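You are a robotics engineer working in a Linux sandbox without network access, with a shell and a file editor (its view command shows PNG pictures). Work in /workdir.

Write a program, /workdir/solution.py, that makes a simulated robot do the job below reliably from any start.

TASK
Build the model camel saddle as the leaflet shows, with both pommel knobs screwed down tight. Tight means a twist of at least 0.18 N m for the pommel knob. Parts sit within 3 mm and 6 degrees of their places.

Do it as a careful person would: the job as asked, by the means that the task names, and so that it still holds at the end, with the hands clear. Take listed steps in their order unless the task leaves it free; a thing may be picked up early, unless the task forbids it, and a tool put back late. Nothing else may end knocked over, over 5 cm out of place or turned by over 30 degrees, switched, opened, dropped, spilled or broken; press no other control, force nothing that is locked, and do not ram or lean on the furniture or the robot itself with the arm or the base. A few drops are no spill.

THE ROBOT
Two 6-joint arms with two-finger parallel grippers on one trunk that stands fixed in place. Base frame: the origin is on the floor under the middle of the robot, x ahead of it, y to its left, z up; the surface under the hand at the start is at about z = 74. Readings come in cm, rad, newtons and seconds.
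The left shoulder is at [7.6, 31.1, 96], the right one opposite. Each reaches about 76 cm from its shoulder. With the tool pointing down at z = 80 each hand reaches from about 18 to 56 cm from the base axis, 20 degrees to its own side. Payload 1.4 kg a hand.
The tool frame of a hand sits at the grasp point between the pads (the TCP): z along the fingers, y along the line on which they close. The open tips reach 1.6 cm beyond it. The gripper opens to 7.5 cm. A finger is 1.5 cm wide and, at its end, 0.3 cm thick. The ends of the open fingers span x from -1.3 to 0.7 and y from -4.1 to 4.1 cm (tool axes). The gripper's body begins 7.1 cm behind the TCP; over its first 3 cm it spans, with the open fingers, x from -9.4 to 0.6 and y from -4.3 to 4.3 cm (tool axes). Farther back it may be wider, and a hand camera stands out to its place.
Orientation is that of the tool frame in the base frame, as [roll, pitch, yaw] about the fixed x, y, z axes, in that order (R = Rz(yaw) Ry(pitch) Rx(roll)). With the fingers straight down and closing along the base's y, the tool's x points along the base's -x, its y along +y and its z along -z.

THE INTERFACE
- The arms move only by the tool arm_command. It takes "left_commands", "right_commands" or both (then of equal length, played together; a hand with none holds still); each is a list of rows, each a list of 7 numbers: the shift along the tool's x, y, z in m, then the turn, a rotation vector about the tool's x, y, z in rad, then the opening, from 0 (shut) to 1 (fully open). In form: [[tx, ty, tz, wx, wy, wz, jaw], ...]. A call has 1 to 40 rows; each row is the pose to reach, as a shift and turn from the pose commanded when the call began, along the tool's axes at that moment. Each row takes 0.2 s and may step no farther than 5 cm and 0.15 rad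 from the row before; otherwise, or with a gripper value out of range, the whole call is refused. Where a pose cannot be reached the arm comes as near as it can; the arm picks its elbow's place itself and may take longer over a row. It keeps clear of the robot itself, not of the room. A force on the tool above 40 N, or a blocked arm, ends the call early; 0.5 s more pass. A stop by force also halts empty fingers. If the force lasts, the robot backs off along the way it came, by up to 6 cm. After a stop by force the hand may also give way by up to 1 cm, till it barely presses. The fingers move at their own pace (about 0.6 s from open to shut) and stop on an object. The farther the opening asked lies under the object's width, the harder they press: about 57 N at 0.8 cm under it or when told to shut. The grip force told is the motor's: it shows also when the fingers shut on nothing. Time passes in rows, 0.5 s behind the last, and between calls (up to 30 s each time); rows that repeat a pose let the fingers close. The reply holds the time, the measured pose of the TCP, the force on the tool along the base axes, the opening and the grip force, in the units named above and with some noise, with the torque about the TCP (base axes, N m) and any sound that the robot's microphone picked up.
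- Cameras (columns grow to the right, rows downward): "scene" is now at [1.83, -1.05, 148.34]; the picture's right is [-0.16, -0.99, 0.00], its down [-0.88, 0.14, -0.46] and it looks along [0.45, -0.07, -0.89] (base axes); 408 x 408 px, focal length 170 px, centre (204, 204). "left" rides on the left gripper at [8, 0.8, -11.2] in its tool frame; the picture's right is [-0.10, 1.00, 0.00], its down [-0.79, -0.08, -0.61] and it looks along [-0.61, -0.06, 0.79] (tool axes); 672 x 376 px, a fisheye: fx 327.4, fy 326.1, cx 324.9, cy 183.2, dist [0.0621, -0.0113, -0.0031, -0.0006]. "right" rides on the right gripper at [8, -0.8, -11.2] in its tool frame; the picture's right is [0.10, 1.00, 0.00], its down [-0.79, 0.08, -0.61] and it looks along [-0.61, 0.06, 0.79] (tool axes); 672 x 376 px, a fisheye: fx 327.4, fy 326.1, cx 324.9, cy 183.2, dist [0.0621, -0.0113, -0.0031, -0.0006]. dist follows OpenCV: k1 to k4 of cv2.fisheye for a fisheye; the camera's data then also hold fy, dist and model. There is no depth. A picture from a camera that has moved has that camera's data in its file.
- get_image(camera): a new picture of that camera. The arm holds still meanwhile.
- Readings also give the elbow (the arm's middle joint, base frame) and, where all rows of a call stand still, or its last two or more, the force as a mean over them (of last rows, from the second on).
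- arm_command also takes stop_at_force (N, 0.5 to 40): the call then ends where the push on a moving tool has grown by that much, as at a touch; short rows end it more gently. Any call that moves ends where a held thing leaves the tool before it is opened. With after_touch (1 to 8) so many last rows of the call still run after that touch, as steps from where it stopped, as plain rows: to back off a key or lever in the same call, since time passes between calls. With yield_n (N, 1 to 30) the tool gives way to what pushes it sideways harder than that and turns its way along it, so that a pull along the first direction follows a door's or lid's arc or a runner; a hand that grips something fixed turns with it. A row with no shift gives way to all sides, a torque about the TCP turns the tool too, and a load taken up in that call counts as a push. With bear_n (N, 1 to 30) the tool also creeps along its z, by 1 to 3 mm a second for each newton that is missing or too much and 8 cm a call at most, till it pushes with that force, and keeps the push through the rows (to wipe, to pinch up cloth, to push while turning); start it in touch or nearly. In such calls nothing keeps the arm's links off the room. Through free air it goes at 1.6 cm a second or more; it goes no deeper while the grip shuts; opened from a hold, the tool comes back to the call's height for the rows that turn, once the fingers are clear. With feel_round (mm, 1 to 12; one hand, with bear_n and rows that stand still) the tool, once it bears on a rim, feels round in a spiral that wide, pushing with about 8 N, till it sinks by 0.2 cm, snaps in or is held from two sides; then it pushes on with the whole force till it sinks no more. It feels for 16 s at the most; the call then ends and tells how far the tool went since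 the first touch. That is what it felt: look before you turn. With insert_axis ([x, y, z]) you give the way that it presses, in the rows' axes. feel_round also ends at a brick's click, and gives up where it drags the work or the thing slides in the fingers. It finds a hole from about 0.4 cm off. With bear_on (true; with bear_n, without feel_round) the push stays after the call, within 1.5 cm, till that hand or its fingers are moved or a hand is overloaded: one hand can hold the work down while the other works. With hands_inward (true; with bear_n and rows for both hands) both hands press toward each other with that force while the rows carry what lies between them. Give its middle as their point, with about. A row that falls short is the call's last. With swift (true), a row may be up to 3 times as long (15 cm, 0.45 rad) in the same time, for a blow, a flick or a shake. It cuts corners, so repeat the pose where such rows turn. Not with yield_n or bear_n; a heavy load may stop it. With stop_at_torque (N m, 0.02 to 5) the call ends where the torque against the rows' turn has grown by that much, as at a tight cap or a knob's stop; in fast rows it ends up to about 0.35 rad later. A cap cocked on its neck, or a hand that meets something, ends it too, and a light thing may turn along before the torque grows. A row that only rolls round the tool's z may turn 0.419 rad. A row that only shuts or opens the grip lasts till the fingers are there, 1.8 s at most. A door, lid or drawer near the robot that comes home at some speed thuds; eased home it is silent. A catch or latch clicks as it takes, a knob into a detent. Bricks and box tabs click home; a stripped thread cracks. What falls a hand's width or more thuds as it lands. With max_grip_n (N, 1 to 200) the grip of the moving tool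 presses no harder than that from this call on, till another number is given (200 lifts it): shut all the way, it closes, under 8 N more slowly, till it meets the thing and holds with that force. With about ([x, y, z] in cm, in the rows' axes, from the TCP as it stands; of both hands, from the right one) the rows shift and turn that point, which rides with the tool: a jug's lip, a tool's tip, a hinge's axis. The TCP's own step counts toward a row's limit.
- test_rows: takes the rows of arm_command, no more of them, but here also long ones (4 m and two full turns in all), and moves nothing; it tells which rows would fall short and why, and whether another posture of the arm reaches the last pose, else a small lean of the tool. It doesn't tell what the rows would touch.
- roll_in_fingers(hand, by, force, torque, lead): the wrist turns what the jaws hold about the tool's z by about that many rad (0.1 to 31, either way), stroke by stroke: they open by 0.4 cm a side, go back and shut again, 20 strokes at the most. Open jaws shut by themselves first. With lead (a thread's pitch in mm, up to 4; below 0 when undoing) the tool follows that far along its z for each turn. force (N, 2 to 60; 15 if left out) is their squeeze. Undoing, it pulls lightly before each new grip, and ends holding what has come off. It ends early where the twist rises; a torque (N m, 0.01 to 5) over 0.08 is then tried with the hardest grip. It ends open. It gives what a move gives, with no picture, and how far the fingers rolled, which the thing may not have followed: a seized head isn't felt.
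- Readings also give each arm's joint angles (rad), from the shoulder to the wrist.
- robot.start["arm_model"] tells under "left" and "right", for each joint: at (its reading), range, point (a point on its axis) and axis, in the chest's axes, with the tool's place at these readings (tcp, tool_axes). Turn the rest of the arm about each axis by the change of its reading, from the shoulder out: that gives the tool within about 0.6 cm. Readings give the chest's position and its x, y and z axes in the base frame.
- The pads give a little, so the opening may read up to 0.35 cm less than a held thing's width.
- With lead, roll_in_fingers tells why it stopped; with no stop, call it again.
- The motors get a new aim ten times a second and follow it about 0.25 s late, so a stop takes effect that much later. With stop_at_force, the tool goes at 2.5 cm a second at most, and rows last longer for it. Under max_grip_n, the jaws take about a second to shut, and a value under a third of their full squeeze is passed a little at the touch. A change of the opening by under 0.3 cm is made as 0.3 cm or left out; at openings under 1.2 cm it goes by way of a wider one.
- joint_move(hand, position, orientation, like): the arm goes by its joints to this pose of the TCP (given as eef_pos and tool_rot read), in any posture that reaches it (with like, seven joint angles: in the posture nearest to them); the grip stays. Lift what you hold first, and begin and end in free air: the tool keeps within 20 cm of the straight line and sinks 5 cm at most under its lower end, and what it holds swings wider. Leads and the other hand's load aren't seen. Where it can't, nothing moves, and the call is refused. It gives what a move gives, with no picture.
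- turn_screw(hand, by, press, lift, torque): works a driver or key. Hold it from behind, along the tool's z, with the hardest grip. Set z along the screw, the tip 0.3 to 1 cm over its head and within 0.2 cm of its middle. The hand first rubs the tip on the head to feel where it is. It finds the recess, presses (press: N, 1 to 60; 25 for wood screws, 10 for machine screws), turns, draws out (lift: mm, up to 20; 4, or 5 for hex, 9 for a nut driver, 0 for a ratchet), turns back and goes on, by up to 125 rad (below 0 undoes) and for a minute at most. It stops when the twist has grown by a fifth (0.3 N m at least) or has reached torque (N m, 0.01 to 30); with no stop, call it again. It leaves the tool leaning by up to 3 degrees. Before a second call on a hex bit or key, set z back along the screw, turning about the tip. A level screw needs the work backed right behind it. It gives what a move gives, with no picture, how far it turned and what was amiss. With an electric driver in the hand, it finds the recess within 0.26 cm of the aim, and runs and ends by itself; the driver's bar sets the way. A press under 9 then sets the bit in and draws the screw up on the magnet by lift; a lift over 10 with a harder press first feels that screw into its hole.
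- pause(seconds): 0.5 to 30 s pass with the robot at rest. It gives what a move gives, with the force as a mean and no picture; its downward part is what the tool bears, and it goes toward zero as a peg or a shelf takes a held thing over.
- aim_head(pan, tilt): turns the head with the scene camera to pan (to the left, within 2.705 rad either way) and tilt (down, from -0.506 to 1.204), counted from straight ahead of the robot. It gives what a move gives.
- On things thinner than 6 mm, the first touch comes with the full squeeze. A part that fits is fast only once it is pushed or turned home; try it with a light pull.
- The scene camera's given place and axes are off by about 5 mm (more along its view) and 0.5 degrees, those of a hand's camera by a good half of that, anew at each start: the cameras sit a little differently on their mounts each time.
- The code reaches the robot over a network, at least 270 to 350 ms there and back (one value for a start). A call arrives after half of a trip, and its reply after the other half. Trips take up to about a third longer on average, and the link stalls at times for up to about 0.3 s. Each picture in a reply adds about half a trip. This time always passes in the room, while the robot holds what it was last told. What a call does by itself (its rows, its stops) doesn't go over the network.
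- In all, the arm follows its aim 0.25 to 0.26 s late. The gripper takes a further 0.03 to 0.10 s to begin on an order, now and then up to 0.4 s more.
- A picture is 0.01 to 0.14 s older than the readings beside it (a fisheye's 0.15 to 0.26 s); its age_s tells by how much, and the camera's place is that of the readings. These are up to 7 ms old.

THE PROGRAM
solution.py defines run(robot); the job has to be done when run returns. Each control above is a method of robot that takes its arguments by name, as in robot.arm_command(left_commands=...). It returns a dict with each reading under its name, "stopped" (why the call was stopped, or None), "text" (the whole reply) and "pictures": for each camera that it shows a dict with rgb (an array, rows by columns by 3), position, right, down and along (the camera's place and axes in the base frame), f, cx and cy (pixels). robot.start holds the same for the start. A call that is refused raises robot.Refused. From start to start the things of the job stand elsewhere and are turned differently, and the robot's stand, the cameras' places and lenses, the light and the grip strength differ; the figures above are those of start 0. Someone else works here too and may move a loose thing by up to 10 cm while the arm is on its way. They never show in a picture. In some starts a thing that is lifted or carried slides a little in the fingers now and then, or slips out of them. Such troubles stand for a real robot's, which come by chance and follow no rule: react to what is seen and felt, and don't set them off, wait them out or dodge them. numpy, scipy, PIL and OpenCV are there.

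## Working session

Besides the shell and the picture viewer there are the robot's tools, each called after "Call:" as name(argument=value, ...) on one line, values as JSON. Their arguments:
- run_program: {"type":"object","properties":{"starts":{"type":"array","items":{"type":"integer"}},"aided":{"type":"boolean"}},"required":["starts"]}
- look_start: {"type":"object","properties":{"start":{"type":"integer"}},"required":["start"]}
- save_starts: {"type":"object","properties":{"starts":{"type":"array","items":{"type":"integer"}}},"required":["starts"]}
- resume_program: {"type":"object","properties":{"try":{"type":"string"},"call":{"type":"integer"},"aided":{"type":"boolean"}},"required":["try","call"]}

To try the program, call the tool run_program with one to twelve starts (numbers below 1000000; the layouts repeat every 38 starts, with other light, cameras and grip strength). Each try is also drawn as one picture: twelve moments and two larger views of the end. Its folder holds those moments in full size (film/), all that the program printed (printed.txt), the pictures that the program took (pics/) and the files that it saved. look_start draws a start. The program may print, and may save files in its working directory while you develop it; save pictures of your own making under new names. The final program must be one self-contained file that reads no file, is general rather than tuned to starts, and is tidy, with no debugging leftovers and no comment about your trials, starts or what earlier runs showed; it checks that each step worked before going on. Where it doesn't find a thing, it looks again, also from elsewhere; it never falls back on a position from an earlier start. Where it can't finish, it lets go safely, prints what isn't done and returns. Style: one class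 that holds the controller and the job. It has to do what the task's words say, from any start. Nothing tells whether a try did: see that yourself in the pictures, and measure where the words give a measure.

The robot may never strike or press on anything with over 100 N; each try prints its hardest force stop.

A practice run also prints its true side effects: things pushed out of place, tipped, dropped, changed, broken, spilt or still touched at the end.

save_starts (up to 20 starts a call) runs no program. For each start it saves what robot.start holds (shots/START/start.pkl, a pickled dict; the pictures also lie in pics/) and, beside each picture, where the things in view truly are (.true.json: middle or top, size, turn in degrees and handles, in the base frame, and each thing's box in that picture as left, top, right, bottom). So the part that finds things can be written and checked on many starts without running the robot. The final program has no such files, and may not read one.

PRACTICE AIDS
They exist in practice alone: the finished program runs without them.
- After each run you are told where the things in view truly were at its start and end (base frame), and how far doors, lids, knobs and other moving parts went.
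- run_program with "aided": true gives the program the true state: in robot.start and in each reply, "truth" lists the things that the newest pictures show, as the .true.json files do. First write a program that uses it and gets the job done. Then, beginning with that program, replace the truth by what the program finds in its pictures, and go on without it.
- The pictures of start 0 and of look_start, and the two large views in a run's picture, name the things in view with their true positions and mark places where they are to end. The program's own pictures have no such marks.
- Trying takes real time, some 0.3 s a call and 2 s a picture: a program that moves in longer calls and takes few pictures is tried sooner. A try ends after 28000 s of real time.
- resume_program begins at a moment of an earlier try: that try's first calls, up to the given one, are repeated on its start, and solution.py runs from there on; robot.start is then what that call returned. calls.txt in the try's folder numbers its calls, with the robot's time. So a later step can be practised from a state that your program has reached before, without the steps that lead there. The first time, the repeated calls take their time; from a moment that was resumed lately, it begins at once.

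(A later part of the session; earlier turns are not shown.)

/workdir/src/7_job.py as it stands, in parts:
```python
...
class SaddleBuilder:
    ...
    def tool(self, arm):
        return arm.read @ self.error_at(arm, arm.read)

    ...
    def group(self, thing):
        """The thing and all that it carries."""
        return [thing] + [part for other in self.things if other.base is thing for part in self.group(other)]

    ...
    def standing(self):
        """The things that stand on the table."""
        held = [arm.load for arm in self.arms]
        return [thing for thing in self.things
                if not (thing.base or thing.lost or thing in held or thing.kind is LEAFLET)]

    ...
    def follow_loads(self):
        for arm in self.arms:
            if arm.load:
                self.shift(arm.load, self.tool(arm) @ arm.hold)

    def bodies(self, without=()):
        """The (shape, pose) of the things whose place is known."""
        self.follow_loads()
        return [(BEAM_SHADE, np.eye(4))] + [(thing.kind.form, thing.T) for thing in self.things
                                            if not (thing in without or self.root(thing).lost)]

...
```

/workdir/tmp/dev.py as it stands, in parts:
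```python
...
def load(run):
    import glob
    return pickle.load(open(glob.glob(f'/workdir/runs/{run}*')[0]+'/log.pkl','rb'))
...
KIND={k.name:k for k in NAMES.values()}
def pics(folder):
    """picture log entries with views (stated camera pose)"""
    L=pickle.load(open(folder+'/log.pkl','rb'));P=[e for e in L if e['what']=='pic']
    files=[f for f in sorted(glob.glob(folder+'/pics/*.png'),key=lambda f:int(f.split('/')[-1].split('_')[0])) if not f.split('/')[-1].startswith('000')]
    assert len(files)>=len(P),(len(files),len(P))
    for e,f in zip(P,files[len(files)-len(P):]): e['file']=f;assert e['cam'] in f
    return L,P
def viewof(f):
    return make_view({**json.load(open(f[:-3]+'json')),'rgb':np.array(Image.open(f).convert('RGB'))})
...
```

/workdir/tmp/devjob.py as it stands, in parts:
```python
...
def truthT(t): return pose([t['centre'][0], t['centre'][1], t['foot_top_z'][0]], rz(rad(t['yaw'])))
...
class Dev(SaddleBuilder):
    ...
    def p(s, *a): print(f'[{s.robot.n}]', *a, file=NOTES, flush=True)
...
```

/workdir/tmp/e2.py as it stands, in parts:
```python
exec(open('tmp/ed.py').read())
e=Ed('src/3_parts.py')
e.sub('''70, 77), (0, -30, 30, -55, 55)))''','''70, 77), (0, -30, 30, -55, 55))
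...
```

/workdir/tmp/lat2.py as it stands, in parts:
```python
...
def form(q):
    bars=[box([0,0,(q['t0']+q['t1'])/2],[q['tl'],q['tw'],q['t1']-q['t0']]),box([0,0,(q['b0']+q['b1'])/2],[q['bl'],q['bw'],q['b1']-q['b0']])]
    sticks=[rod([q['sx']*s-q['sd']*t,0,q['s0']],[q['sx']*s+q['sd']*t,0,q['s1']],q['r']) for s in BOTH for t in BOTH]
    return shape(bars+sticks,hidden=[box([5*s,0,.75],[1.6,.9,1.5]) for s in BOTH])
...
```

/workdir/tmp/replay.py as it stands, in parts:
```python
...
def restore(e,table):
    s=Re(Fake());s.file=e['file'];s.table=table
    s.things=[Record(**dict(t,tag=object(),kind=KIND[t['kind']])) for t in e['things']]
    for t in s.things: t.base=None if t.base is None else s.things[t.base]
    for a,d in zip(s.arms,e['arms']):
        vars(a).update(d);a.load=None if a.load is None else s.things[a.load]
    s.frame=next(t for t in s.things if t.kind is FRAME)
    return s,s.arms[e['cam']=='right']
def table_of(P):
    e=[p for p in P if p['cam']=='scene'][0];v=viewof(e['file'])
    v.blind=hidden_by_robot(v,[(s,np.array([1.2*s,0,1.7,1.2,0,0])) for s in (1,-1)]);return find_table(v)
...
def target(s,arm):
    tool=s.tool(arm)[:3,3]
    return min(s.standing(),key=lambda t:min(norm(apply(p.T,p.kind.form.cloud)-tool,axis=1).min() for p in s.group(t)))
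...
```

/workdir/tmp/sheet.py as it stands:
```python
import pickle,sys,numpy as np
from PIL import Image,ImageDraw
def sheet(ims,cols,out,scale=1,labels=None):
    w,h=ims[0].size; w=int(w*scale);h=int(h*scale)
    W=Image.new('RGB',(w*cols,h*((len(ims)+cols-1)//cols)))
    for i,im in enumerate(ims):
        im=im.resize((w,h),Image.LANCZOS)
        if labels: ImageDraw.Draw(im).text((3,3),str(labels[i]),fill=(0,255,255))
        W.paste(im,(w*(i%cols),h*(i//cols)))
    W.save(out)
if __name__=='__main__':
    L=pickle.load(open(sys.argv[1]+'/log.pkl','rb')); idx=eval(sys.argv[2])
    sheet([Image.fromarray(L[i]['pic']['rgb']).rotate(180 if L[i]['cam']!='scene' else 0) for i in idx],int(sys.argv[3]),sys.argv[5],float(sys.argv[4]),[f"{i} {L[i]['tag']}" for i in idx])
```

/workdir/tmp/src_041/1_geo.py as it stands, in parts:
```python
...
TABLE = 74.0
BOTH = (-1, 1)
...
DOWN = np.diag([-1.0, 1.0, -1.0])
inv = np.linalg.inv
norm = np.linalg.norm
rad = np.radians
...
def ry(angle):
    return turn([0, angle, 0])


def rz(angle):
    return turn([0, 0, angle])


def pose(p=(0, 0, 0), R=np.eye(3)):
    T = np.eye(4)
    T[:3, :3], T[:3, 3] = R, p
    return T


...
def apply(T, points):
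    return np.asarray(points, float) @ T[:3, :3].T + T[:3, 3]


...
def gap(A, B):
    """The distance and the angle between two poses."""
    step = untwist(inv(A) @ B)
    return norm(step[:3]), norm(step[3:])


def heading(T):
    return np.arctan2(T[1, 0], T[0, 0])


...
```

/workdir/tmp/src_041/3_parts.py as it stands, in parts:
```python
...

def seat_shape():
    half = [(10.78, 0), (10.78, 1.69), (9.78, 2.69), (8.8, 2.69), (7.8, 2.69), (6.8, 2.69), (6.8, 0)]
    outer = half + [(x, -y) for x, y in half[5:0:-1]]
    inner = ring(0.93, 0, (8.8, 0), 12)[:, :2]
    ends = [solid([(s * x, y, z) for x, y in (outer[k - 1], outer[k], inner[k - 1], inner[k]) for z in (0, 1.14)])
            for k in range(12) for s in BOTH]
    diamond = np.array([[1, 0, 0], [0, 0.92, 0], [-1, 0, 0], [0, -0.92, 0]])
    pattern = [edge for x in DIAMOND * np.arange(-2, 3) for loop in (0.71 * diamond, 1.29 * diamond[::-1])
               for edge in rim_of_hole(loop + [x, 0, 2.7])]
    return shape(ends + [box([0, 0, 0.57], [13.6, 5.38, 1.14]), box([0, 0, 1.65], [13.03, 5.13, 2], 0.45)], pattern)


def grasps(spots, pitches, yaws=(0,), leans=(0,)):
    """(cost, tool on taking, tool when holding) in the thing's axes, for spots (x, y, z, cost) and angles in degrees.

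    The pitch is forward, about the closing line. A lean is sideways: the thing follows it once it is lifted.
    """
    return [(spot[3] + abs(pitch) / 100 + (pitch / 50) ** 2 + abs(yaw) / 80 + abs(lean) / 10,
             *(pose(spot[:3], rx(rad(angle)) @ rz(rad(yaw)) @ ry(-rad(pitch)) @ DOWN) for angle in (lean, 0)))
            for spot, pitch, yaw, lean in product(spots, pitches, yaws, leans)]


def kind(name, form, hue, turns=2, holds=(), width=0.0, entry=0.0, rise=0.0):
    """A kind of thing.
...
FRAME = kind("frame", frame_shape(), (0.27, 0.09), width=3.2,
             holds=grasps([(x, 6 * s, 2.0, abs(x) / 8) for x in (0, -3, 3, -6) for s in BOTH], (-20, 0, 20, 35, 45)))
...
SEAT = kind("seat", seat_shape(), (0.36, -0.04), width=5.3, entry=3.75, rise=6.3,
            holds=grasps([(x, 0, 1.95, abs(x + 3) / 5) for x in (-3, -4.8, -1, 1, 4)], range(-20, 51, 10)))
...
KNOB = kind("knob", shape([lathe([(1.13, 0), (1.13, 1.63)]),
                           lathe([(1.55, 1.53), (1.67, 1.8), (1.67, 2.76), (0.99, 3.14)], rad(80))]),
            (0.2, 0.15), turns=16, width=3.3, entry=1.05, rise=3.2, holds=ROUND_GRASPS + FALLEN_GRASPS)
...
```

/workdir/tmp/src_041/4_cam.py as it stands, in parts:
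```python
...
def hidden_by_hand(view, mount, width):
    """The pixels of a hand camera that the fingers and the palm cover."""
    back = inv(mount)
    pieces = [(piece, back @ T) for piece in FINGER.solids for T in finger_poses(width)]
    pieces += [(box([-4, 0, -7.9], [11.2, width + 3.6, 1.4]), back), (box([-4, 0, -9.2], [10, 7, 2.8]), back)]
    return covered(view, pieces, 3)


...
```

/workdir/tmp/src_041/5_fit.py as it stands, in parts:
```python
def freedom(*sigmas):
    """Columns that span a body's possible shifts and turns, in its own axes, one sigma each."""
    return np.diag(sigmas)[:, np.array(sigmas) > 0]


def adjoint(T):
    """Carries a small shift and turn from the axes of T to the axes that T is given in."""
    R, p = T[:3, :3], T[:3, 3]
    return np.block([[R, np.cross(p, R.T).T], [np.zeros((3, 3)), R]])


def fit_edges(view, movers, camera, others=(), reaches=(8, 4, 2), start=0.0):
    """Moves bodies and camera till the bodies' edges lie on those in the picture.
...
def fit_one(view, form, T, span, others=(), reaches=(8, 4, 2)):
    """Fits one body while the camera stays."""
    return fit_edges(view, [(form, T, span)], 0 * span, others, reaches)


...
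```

View /workdir/pics/a720.png

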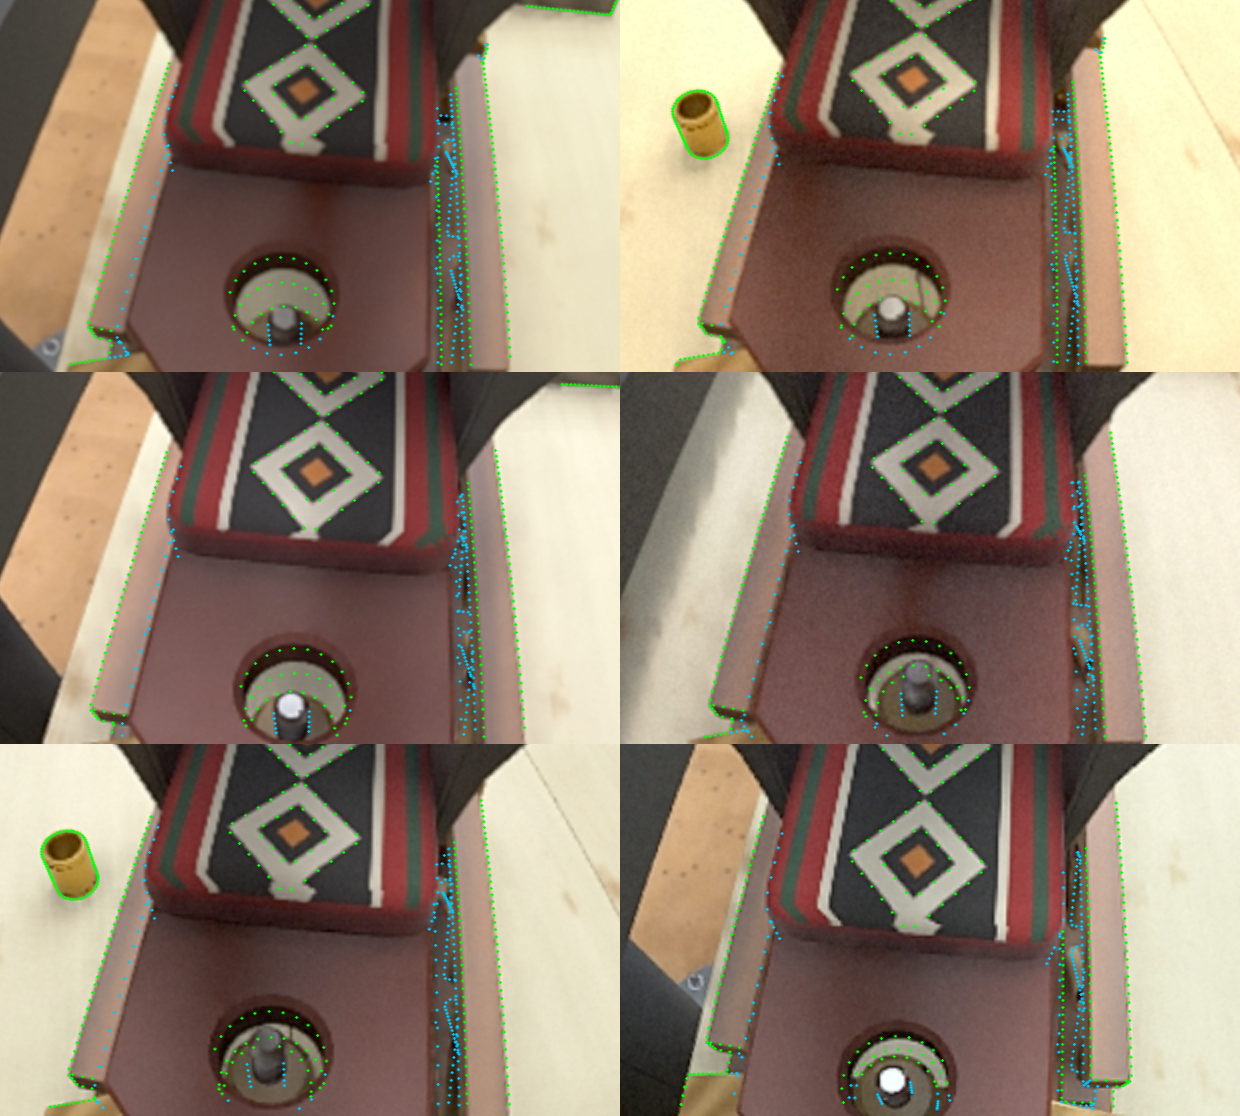

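```bash
cd /workdir && cat > tmp/seatdata.py <<'EOF'
exec(open('tmp/replay.py').read().split("if __name__")[0])
def seat_cases(pats=('03[4-9]_*','04[058]_*')):
  for d in sorted(sum([glob.glob('runs/'+p) for p in pats],[])):
    try: L,P=pics(d)
    except Exception: continue
    H=[e for e in L if e['what']=='hold' and any(a['load'] is not None and e['things'][a['load']]['kind']=='seat' for a in e['arms'])]
    D=[e['n'] for e in L if e['what']=='down' and e['err'] and H and H[0]['n']<e['n']<=H[-1]['n']]
    if not D: continue
    H=[h for h in H if h['n']<=D[0]];h=H[-3];p=next(p for p in P if p['n']==h['n'])
    e=dict(h,file=p['file'],cam=p['cam']);s,arm=restore(e,table_of(P));s.follow_loads()
    tr={t['name']:t for t in p['truth']}
    G=s.frame.T@inv(min(truthT(tr['saddle frame'])@FRAME.turns,key=lambda A:gap(A,s.frame.T)[1]))
    true=apply(G,tr['saddle seat']['centre'])
    v=viewof(p['file']);v.T=s.tool(arm)@arm.mount;v.blind=hidden_by_hand(v,arm.mount,arm.width);v.arm,v.table=arm,s.table
    A=rz(heading(s.tool(arm)@pose(R=DOWN)))
    flip=int(np.sign((rz(rad(tr['saddle seat']['yaw']))[:,0])@A[:,0]))
    yield Record(name=d[5:8]+'_'+d[-3:],s=s,arm=arm,v=v,true=true,A=A,flip=flip,tr=tr['saddle seat'])
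def err(c,T): return (c.true-apply(T,[0,0,1.35]))@c.A
if __name__=='__main__':
    C=list(seat_cases());print(C[0].tr)
    for f in BOTH:
        E=np.array([err(c,c.arm.load.T) for c in C if c.flip==f]);print(f,len(E),E.mean(0),E.std(0))
        E=np.array([err(c,c.s.tool(c.arm)@c.arm.gripped) for c in C if c.flip==f]);print(' gripped',np.median(E,0),E.std(0))
        E=np.array([err(c,fit_one(c.v,SEAT.form,c.arm.load.T,freedom(.5,.5,.5,.03,.03,.03),c.s.bodies([c.arm.load]),(8,5,3,2)).poses[0]) for c in C if c.flip==f]);print(' free',E.mean(0),E.std(0))
EOF
python3 tmp/seatdata.py; grep -n "def shape" -A42 src/1_geo.py; grep -n "def rim_of_hole" -A10 src/1_geo.py
```

```text
176:def shape(solids, holes=(), hidden=(), spacing=0.3):
177-    """A rigid shape with points along its outer edges. Hidden solids only block the view and the way."""
178-    rows = []
179-    for a, b, n1, n2, kind in [edge for piece in solids for edge in piece.edges] + list(holes):
180-        length = norm(b - a)
181-        count = max(1, int(round(length / spacing)))
182-        if length > 0.12:
183-            for t in (np.arange(count) + 0.5) / count:
184-                rows.append(np.r_[a + t * (b - a), (b - a) / length, n1, n2, kind, length / count])
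185-    rows = np.array(rows)
186-    P, N1, N2 = rows[:, :3], rows[:, 6:9], rows[:, 9:12]
187-    keep = np.ones(len(rows), bool)
188-    for piece in solids:
189-        for n, m in ((N1, N2), (N2, N1)):
190-            inward = unit(m - n * (m * n).sum(1, keepdims=True))
191-            keep &= (depth_in(piece, P + 0.02 * n - 0.01 * inward) < 0.005) | (rows[:, 12] == 2)
192-    rows = rows[keep]
193-    solids = list(solids) + list(hidden)
194-    return Record(solids=solids, P=rows[:, :3], along=rows[:, 3:6], N1=rows[:, 6:9], N2=rows[:, 9:12],
195-                  kind=rows[:, 12].astype(int), length=rows[:, 13], cloud=cloud_of(solids, 2.5 * spacing),
196-                  hull=solid(np.vstack([piece.corners for piece in solids])), dark=True)
197-
198-
199-def first_hit(eye, points, bodies):
200-    """Where the rays from the eye first meet one of the (shape, pose) bodies; 1 is at the points."""
201-    hit = np.full(len(points), np.inf)
202-    for form, T in bodies:
203-        back = inv(T)
204-        origin = apply(back, eye)
205-        rays = apply(back, points) - origin
206-        units = unit(rays)
207-        for piece in form.solids:
208-            to = piece.middle - origin
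209-            near = np.flatnonzero(to @ to - np.maximum(units @ to, 0) ** 2 < piece.radius ** 2)
210-            if len(near):
211-                slope = rays[near] @ piece.planes[:, :3].T
212-                slope[np.abs(slope) < 1e-9] = 1e-9
213-                t = -(piece.planes[:, :3] @ origin + piece.planes[:, 3]) / slope
214-                enter = np.where(slope < 0, t, 0).max(1)
215-                leave = np.where(slope > 0, t, np.inf).min(1)
216-                hit[near] = np.minimum(hit[near], np.where(enter < leave, enter, np.inf))
217-    return hit
218-
147:def rim_of_hole(loop):
148-    """The edges round a dark opening in an upward face; the loop runs anticlockwise."""
149-    loop = np.asarray(loop, float)
150-    return [(a, b, UP, unit(np.cross(UP, b - a)), 2) for a, b in zip(loop, np.roll(loop, -1, 0))]
151-
152-
153-def rectangle(x, y, z, length, width):
154-    return [(x + i * length / 2, y + j * width / 2, z) for i, j in ((-1, -1), (1, -1), (1, 1), (-1, 1))]
155-
156-
157-def depth_in(piece, points):Traceback (most recent call last):
  File "/workdir/tmp/seatdata.py", line 20, in <module>
    C=list(seat_cases());print(C[0].tr)
  File "/workdir/tmp/seatdata.py", line 9, in seat_cases
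    H=[h for h in H if h['n']<=D[0]];h=H[-3];p=next(p for p in P if p['n']==h['n'])
                                       ~^^^^
IndexError: list index out of range
```

```bash
cd /workdir && sed -i "s/h=H\[-3\];/h=H[-3:][0];/" tmp/seatdata.py && python3 tmp/seatdata.py
```

```text
{'name': 'saddle seat', 'centre': [29.0, 0.8, 92.5], 'size': [21.6, 5.4, 2.7], 'yaw': 90.0, 'tilt': 1, 'foot_top_z': [91.1, 94.0]}
-1 23 [ 0.09  0.02 -0.08] [0.1  0.11 0.09]
 gripped [ 0.08  0.02 -0.03] [0.11 0.11 0.1 ]
 free [ 0.06  0.03 -0.06] [0.06 0.13 0.05]
1 31 [ 0.09 -0.01 -0.1 ] [0.2  0.07 0.1 ]
 gripped [ 0.1  -0.01 -0.07] [0.22 0.07 0.14]
 free [ 0.05 -0.01 -0.07] [0.16 0.07 0.06]
```

```bash
cd /workdir && cat > tmp/seat5.py <<'EOF'
exec(open('tmp/seatdata.py').read().split("if __name__=='__main__'")[0])
C=list(seat_cases())
src=open('src/3_parts.py').read();src=src[src.index('def seat_shape'):src.index('def grasps')]
def trial(name,form,slide,sink,show=False):
    E=[];S=[]
    for c in C:
        arm=c.arm;tool=c.s.tool(arm);level=pose(R=ry(np.arctan2(tool[2,0],tool[2,2])));hold=arm.taken
        span=adjoint(inv(hold)@level)*[slide,0.04,-sink,0.004,0.025,0.006]
        f=fit_edges(c.v,[(form,tool@hold,span)],0*span,c.s.bodies([arm.load]),(5,3,2));E.append(err(c,f.poses[0]));S.append(f.share)
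    E=np.array(E);print(name,slide,sink,'x',np.percentile(E[:,0],[5,25,50,75,95]),'z',np.percentile(E[:,2],[5,50,95]),'share %.3f'%np.mean(S))
    if show: print([(c.name,e.round(2).tolist()) for c,e in zip(C,E) if abs(e[0])>.2])
trial('now',SEAT.form,.05,.11)
trial('now',SEAT.form,.15,.2)
trial('now',SEAT.form,.25,.4,True)
for z in (2.6,2.65,2.75):
    exec(src.replace('[x, 0, 2.7]',f'[x, 0, {z}]'));trial(f'z{z}',seat_shape(),.25,.4)
for D in (2.62,2.65,2.665):
    DIAMOND=D;exec(src);trial(f'D{D}',seat_shape(),.25,.4)
EOF
python3 tmp/seat5.py
```

```text
now 0.05 0.11 x [-0.03  0.04  0.08  0.14  0.33] z [-0.31 -0.07  0.01] share 0.786
now 0.15 0.2 x [-0.03  0.04  0.08  0.13  0.22] z [-0.23 -0.07  0.01] share 0.788
now 0.25 0.4 x [-0.03  0.04  0.08  0.13  0.2 ] z [-0.19 -0.07  0.03] share 0.789
[('036_553', [0.25, 0.31, -0.07]), ('036_568', [0.29, 0.04, -0.25]), ('039_620', [-0.25, -0.14, -0.04]), ('039_628', [-0.71, -0.21, -0.0]), ('039_630', [0.22, -0.1, -0.1])]
z2.6 0.25 0.4 x [-0.07  0.03  0.08  0.11  0.26] z [-0.44 -0.27  0.06] share 0.703
z2.65 0.25 0.4 x [-0.02  0.03  0.08  0.13  0.23] z [-0.27 -0.12 -0.03] share 0.800
z2.75 0.25 0.4 x [-0.06  0.02  0.07  0.11  0.19] z [-0.13 -0.01  0.09] share 0.771
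D2.62 0.25 0.4 x [-0.02  0.04  0.08  0.13  0.24] z [-0.2  -0.08  0.01] share 0.790
D2.65 0.25 0.4 x [-0.03  0.02  0.07  0.11  0.19] z [-0.2  -0.06  0.03] share 0.780
D2.665 0.25 0.4 x [-0.05  0.01  0.06  0.11  0.22] z [-0.22 -0.04  0.04] share 0.770
```

```bash
cd /workdir && cat > tmp/parts.py <<'EOF'
exec(open('tmp/replay.py').read().split("if __name__")[0])
R=[]
for d in sorted(sum([glob.glob('runs/'+p) for p in sys.argv[2:]],[])):
    try: L,P=pics(d)
    except Exception: continue
    tab=table_of(P);M={}
    for e in L:
        if e['what']=='match': M[e['n']]=e
    S={e['n']:e for e in L if e['what']=='send'};prev=None
    for p in P:
        if p['n'] not in M: continue
        a=p['arms'][p['cam']=='right'];here=a['read'][:3,3];far=prev is None or norm(here-prev)>7;prev=here
        if not far: continue
        s,arm=restore(dict(M[p['n']],file=p['file'],cam=p['cam']),tab)
        if not s.standing(): continue
        root=target(s,arm)
        if not getattr(root,'seen',None) or norm((root.T-s.tool(arm))[:2,3])>22 or arm.jaw==0 and not arm.load: continue
        v=viewof(p['file']);v.T=s.tool(arm)@arm.mount;v.blind=hidden_by_hand(v,arm.mount,arm.width);v.arm,v.table=arm,tab
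        for t in s.group(root)[1:]:
            f=fit_one(v,t.kind.form,t.T,freedom(0.03,0.03,0.5,0,0,0),s.bodies([t]),(12,6,3,2))
            R.append((d[5:8]+'_'+d[-3:],p['n'],t.kind.name,root.kind.name,round(f.amount),round(float(f.share),2),round(float((f.poses[0]-t.T)[2,3]),2)))
pickle.dump(R,open(sys.argv[1],'wb'))
EOF
export OMP_NUM_THREADS=1; (timeout 570 python3 tmp/parts.py tmp/pa.pkl '039_*' '040_*' & timeout 570 python3 tmp/parts.py tmp/pb.pkl '038_*' '04[58]_*'; wait); python3 -c "
import pickle,numpy as np
R=pickle.load(open('tmp/pa.pkl','rb'))+pickle.load(open('tmp/pb.pkl','rb'))
for k in ('side lattice','arch','seat','collar','knob'):
    A=[r for r in R if r[2]==k and r[4]>15];print(k,len(A),np.percentile([r[5] for r in A],[1,5,50]),[(r[0],r[1],r[3][:3],*r[4:]) for r in A if r[5]<.33 or r[6]>.4][:24])
"
```

```text
side lattice 1139 [0.1238 0.279  0.68  ] [('040_642', 177, 'lat', 100, 0.27, 0.18), ('040_642', 258, 'fra', 55, 0.28, -0.32), ('040_642', 303, 'fra', 149, 0.24, -0.14), ('040_642', 332, 'fra', 145, 0.26, -0.16), ('040_642', 346, 'fra', 149, 0.25, -0.16), ('040_642', 375, 'fra', 151, 0.25, -0.04), ('040_642', 389, 'fra', 175, 0.25, 0.02), ('040_642', 403, 'fra', 170, 0.25, 0.04), ('040_642', 464, 'fra', 174, 0.22, -1.02), ('040_642', 508, 'fra', 128, 0.27, -1.02), ('040_642', 510, 'fra', 171, 0.11, -0.86), ('040_642', 523, 'fra', 76, 0.14, 0.0), ('040_642', 538, 'fra', 132, 0.27, -1.15), ('040_642', 568, 'fra', 46, 0.22, 0.08), ('040_642', 583, 'fra', 52, 0.31, 0.06), ('040_642', 598, 'fra', 41, 0.2, 0.03), ('040_642', 638, 'fra', 20, 0.04, -0.03), ('040_642', 640, 'fra', 17, 0.21, -0.25), ('040_642', 701, 'fra', 18, 0.13, 0.33), ('040_642', 715, 'fra', 20, 0.13, -0.16), ('040_642', 743, 'fra', 17, 0.07, -0.19), ('040_642', 755, 'fra', 16, 0.12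, -0.04), ('040_642', 757, 'fra', 27, 0.12, 0.2), ('040_642', 771, 'fra', 18, 0.12, 0.01)]
arch 736 [0.4435 0.6    0.76  ] [('039_624', 677, 'fra', 27, 0.23, -0.07), ('048_720', 366, 'fra', 63, 0.26, -0.15)]
seat 237 [0.544 0.69  0.79 ] []
collar 99 [0.6094 0.63   0.75  ] []
knob 8 [0.7414 0.747  0.855 ] []
```

```bash
cd /workdir && python3 -c "
import pickle,numpy as np
R=pickle.load(open('tmp/pa.pkl','rb'))+pickle.load(open('tmp/pb.pkl','rb'))
print([(r[0],r[1],r[3][:3],*r[4:]) for r in R if r[2]=='side lattice' and r[0]!='040_642' and r[4]>15 and (r[5]<.36 or r[6]>.4)])
print([(r[1],r[2][:3],*r[4:]) for r in R if r[0]=='048_720' and 325<r[1]<396 and r[2]=='arch'])
"
```

```text
[('039_626', 213, 'fra', 25, 0.33, -0.0), ('045_682', 286, 'fra', 19, 0.17, -0.03), ('048_691', 508, 'fra', 72, 0.34, 0.11)]
[(327, 'arc', 91, 0.8, -0.0), (327, 'arc', 27, 0.8, -0.05), (329, 'arc', 8, 0.33, -0.07), (329, 'arc', 8, 0.94, -0.06), (350, 'arc', 79, 0.76, -0.01), (350, 'arc', 18, 0.44, -0.05), (357, 'arc', 82, 0.79, -0.01), (357, 'arc', 18, 0.39, -0.0), (364, 'arc', 86, 0.77, -0.02), (364, 'arc', 6, 0.21, -0.0), (366, 'arc', 30, 0.62, 0.0), (366, 'arc', 63, 0.26, -0.15), (373, 'arc', 89, 0.75, -0.02), (373, 'arc', 1, 0.53, -0.0)]
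```

```bash
cd /workdir && cat > tmp/ins2.py <<'EOF'
exec(open('tmp/dev.py').read())
S={}
for d in sorted(glob.glob('runs/03[4-9]_*')+glob.glob('runs/04[058]_*')):
    try: L=pickle.load(open(d+'/log.pkl','rb'))
    except Exception: continue
    for i,e in enumerate(L):
        if e['what']=='down' and e['err'] and e['more']>=0:
            H=[q for q in L[i:i+30] if q['what']=='hold' and q['n'] in (e['n']+2,e['n']+4)]
            if not H or H[0]['n']!=e['n']+2: continue
            a=next(a for a in H[0]['arms'] if a['load'] is not None);t=H[0]['things'][a['load']];k=KIND[t['kind']]
            if k is KNOB: continue
            C=k.form.hull.corners;h=apply(t['T'],C)[:,2]-C[:,2]-TABLE-k.slots[0][2,3]-k.entry
            S.setdefault(k.name,[]).append((round(float(h.max()),2),round(float(t['T'][2,3]-TABLE-k.slots[0][2,3]-k.entry),2),d[5:8]+'_'+d[-3:],e['n']))
for k,v in S.items():
    v=[x for x in v if x[1]<-.6];print(k,len(v),np.percentile([x[0] for x in v],[5,50,90]),sorted(v)[::-1][:9])
EOF
python3 tmp/ins2.py
```

```text
side lattice 124 [-1.45 -1.29 -1.05] [(-0.34, -0.78, '039_621', 141), (-0.61, -0.77, '039_621', 161), (-0.75, -0.75, '036_549', 199), (-0.81, -0.85, '039_628', 131), (-0.97, -1.05, '039_621', 187), (-0.98, -1.01, '048_685', 264), (-0.99, -0.99, '048_685', 348), (-1.01, -1.02, '048_685', 227), (-1.02, -1.02, '036_549', 263)]
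arch 117 [-1.47 -1.38 -1.18] [(-0.63, -0.63, '036_565', 180), (-0.75, -0.76, '036_563', 708), (-0.77, -0.8, '048_693', 236), (-0.82, -0.86, '040_639', 280), (-0.88, -0.92, '036_557', 315), (-1.04, -1.05, '040_642', 830), (-1.05, -1.08, '036_563', 477), (-1.07, -1.11, '040_642', 1276), (-1.1, -1.13, '040_642', 1321)]
seat 58 [-1.57 -1.35 -1.15] [(0.5, -1.08, '038_608', 301), (0.41, -0.64, '038_616', 265), (0.3, -1.18, '048_720', 339), (0.21, -1.21, '036_568', 279), (-1.1, -1.1, '040_633', 260), (-1.12, -1.17, '048_685', 595), (-1.16, -1.2, '039_623', 282), (-1.16, -1.2, '036_564', 291), (-1.19, -1.21, '036_563', 751)]
collar 107 [-1.58 -1.39 -1.24] [(-0.76, -0.78, '045_680', 404), (-1.05, -1.05, '039_630', 331), (-1.1, -1.1, '048_687', 301), (-1.14, -1.15, '039_622', 365), (-1.19, -1.19, '038_608', 404), (-1.21, -1.21, '048_691', 378), (-1.21, -1.21, '036_504', 317), (-1.21, -1.22, '036_553', 367), (-1.22, -1.22, '036_557', 734)]
```

```bash
cd /workdir && wc -l src/*.py && grep -n "    def \|^def " src/7_job.py
```

```text
   219 src/1_geo.py
   124 src/2_arm.py
   129 src/3_parts.py
   146 src/4_cam.py
   119 src/5_fit.py
   138 src/6_find.py
  1261 src/7_job.py
  2136 total
27:def cost_of(option):
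31:def cheapest(plans):
35:def falls_of(thing):
40:def play_of(thing):
50:def regrip_cost(sort):
55:def apart(sites, site):
63:    def __init__(self, robot):
87:    def note(self, reply):
94:    def error_terms(self, arm, joints):
98:    def error_at(self, arm, read):
105:    def tool(self, arm):
108:    def as_read(self, arm, T, rounds=3):
115:    def joints(self, arm, T=None, rounds=3):
119:    def send(self, arm, path, touch=False, **options):
139:    def glide(self, arm, T, step=1.5, touch=False):
147:    def move(self, arm, T, step=1.5):
157:    def set_jaw(self, arm, width, squeeze=FIRM):
163:    def add(self, sort, base=None, local=np.eye(4)):
169:    def group(self, thing):
173:    def root(self, thing):
176:    def standing(self):
182:    def shift(self, thing, T):
187:    def note_fall(self, thing):
193:    def follow_loads(self):
198:    def bodies(self, without=()):
204:    def held(self, arm):
208:    def hand(self, arm):
211:    def cloud(self, without=()):
219:    def picture(self, camera):
222:    def scene_view(self, pan, tilt):
229:    def hand_view(self, arm):
243:    def camera_span(self, arm):
249:    def match(self, view, things, search=0.0, least=0.0):
297:    def count_diamonds(self, view, seat):
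305:    def look(self, arm, thing, search=0.0, strict=False):
323:    def measure_hold(self, view):
332:        def fitted(hold, slide=0.05, sink=0.11, sway=0.025, start=(0,) * 6):
361:    def spot(self, view, thing, radius):
384:    def spot_seated(self, view, thing):
393:    def check_rest(self, view, thing):
401:    def vantages(self, arm):
412:    def in_sight(self, view, points):
419:    def overview(self, arms, points):
433:    def calibrate(self, arm):
437:        def bare(view):
461:    def views(self):
491:    def missing(self):
494:    def survey(self):
519:    def reach_cost(self, arm, tools, rise, least=MIN_SLACK):
530:    def best_turn(self, arm, sort, tools, costs, rise, cloud, limit=np.inf, least=MIN_ROOM):
544:    def reach_costs(self, arm, sort, source, target, turns=slice(None)):
558:    def rough_cost(self, sort, source, target):
563:    def plan(self, thing, source, target):
585:    def routes(self, start, goal, count):
597:    def room(self, arm, joints, hand, cloud, enough):
604:    def room_now(self, arm):
607:    def travel(self, arm, goal):
616:        def free(joints, margin):
628:    def parked(self, arm):
631:    def park(self, arm):
635:    def stand_for(self, arm, thing, goal):
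656:    def approach(self, arm, thing, goal):
676:    def come_down(self, arm, thing, goal, heights, within, lever=0.0):
697:    def reach_round(self, arm, thing, take):
704:    def shut_on(self, arm, thing, lean=0.0):
716:    def pick(self, plan, slot=None, errand=None):
731:    def let_go(self, arm, T, base=None, rise=PICK_RISE):
739:    def set_down(self, arm, target):
754:    def insert(self, arm, base, local):
759:        def goal():
762:        def lower(height, step):
768:        def enters():
774:        def sticks():
801:    def check_seat(self, view, thing):
813:    def post_under(self, T):
817:    def reach_with_load(self, arm, target, rise):
825:    def deliver(self, arm):
842:    def free_spots(self, thing, near, room=4.0):
854:    def put_away(self, arm):
869:    def lay_down(self, arm):
877:    def sweeps(self, arm, T):
889:    def widest_sweep(self, arm, T, within=np.inf):
897:    def thread_holds(self, arm, post):
907:        def fitted(height):
918:    def turning_cost(self, arm, T):
923:    def stroke(self, arm, start, axis, idle, careful):
948:    def screw(self, arm, knob, take):
971:    def screw_on(self, knob):
982:    def free_slots(self, sort):
986:    def loose(self, sort):
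990:    def in_thought(self):
997:    def ways(self, sort):
1009:    def best_way(self, sort):
1021:    def room_at(self, sites, thing):
1026:    def movable(self):
1029:    def assemble(self, sort):
1034:    def hemmed_in(self, thing, T):
1045:    def moves_to_site(self):
1063:    def rehearse(self, site, enough):
1074:    def sites(self):
1100:    def choose_site(self):
1113:    def detour(self, thing, target, least):
1127:    def find_no_way(self, thing):
1135:    def stand_up(self, thing):
1139:        def upright(source):
1153:    def draw_out(self, seat):
1167:    def fetch(self, sort):
1181:    def undone(self):
1186:    def work(self):
1212:    def retreat(self, arm):
1228:    def attempt(self, action, *arguments):
1242:    def build(self):
1260:def run(robot):
```

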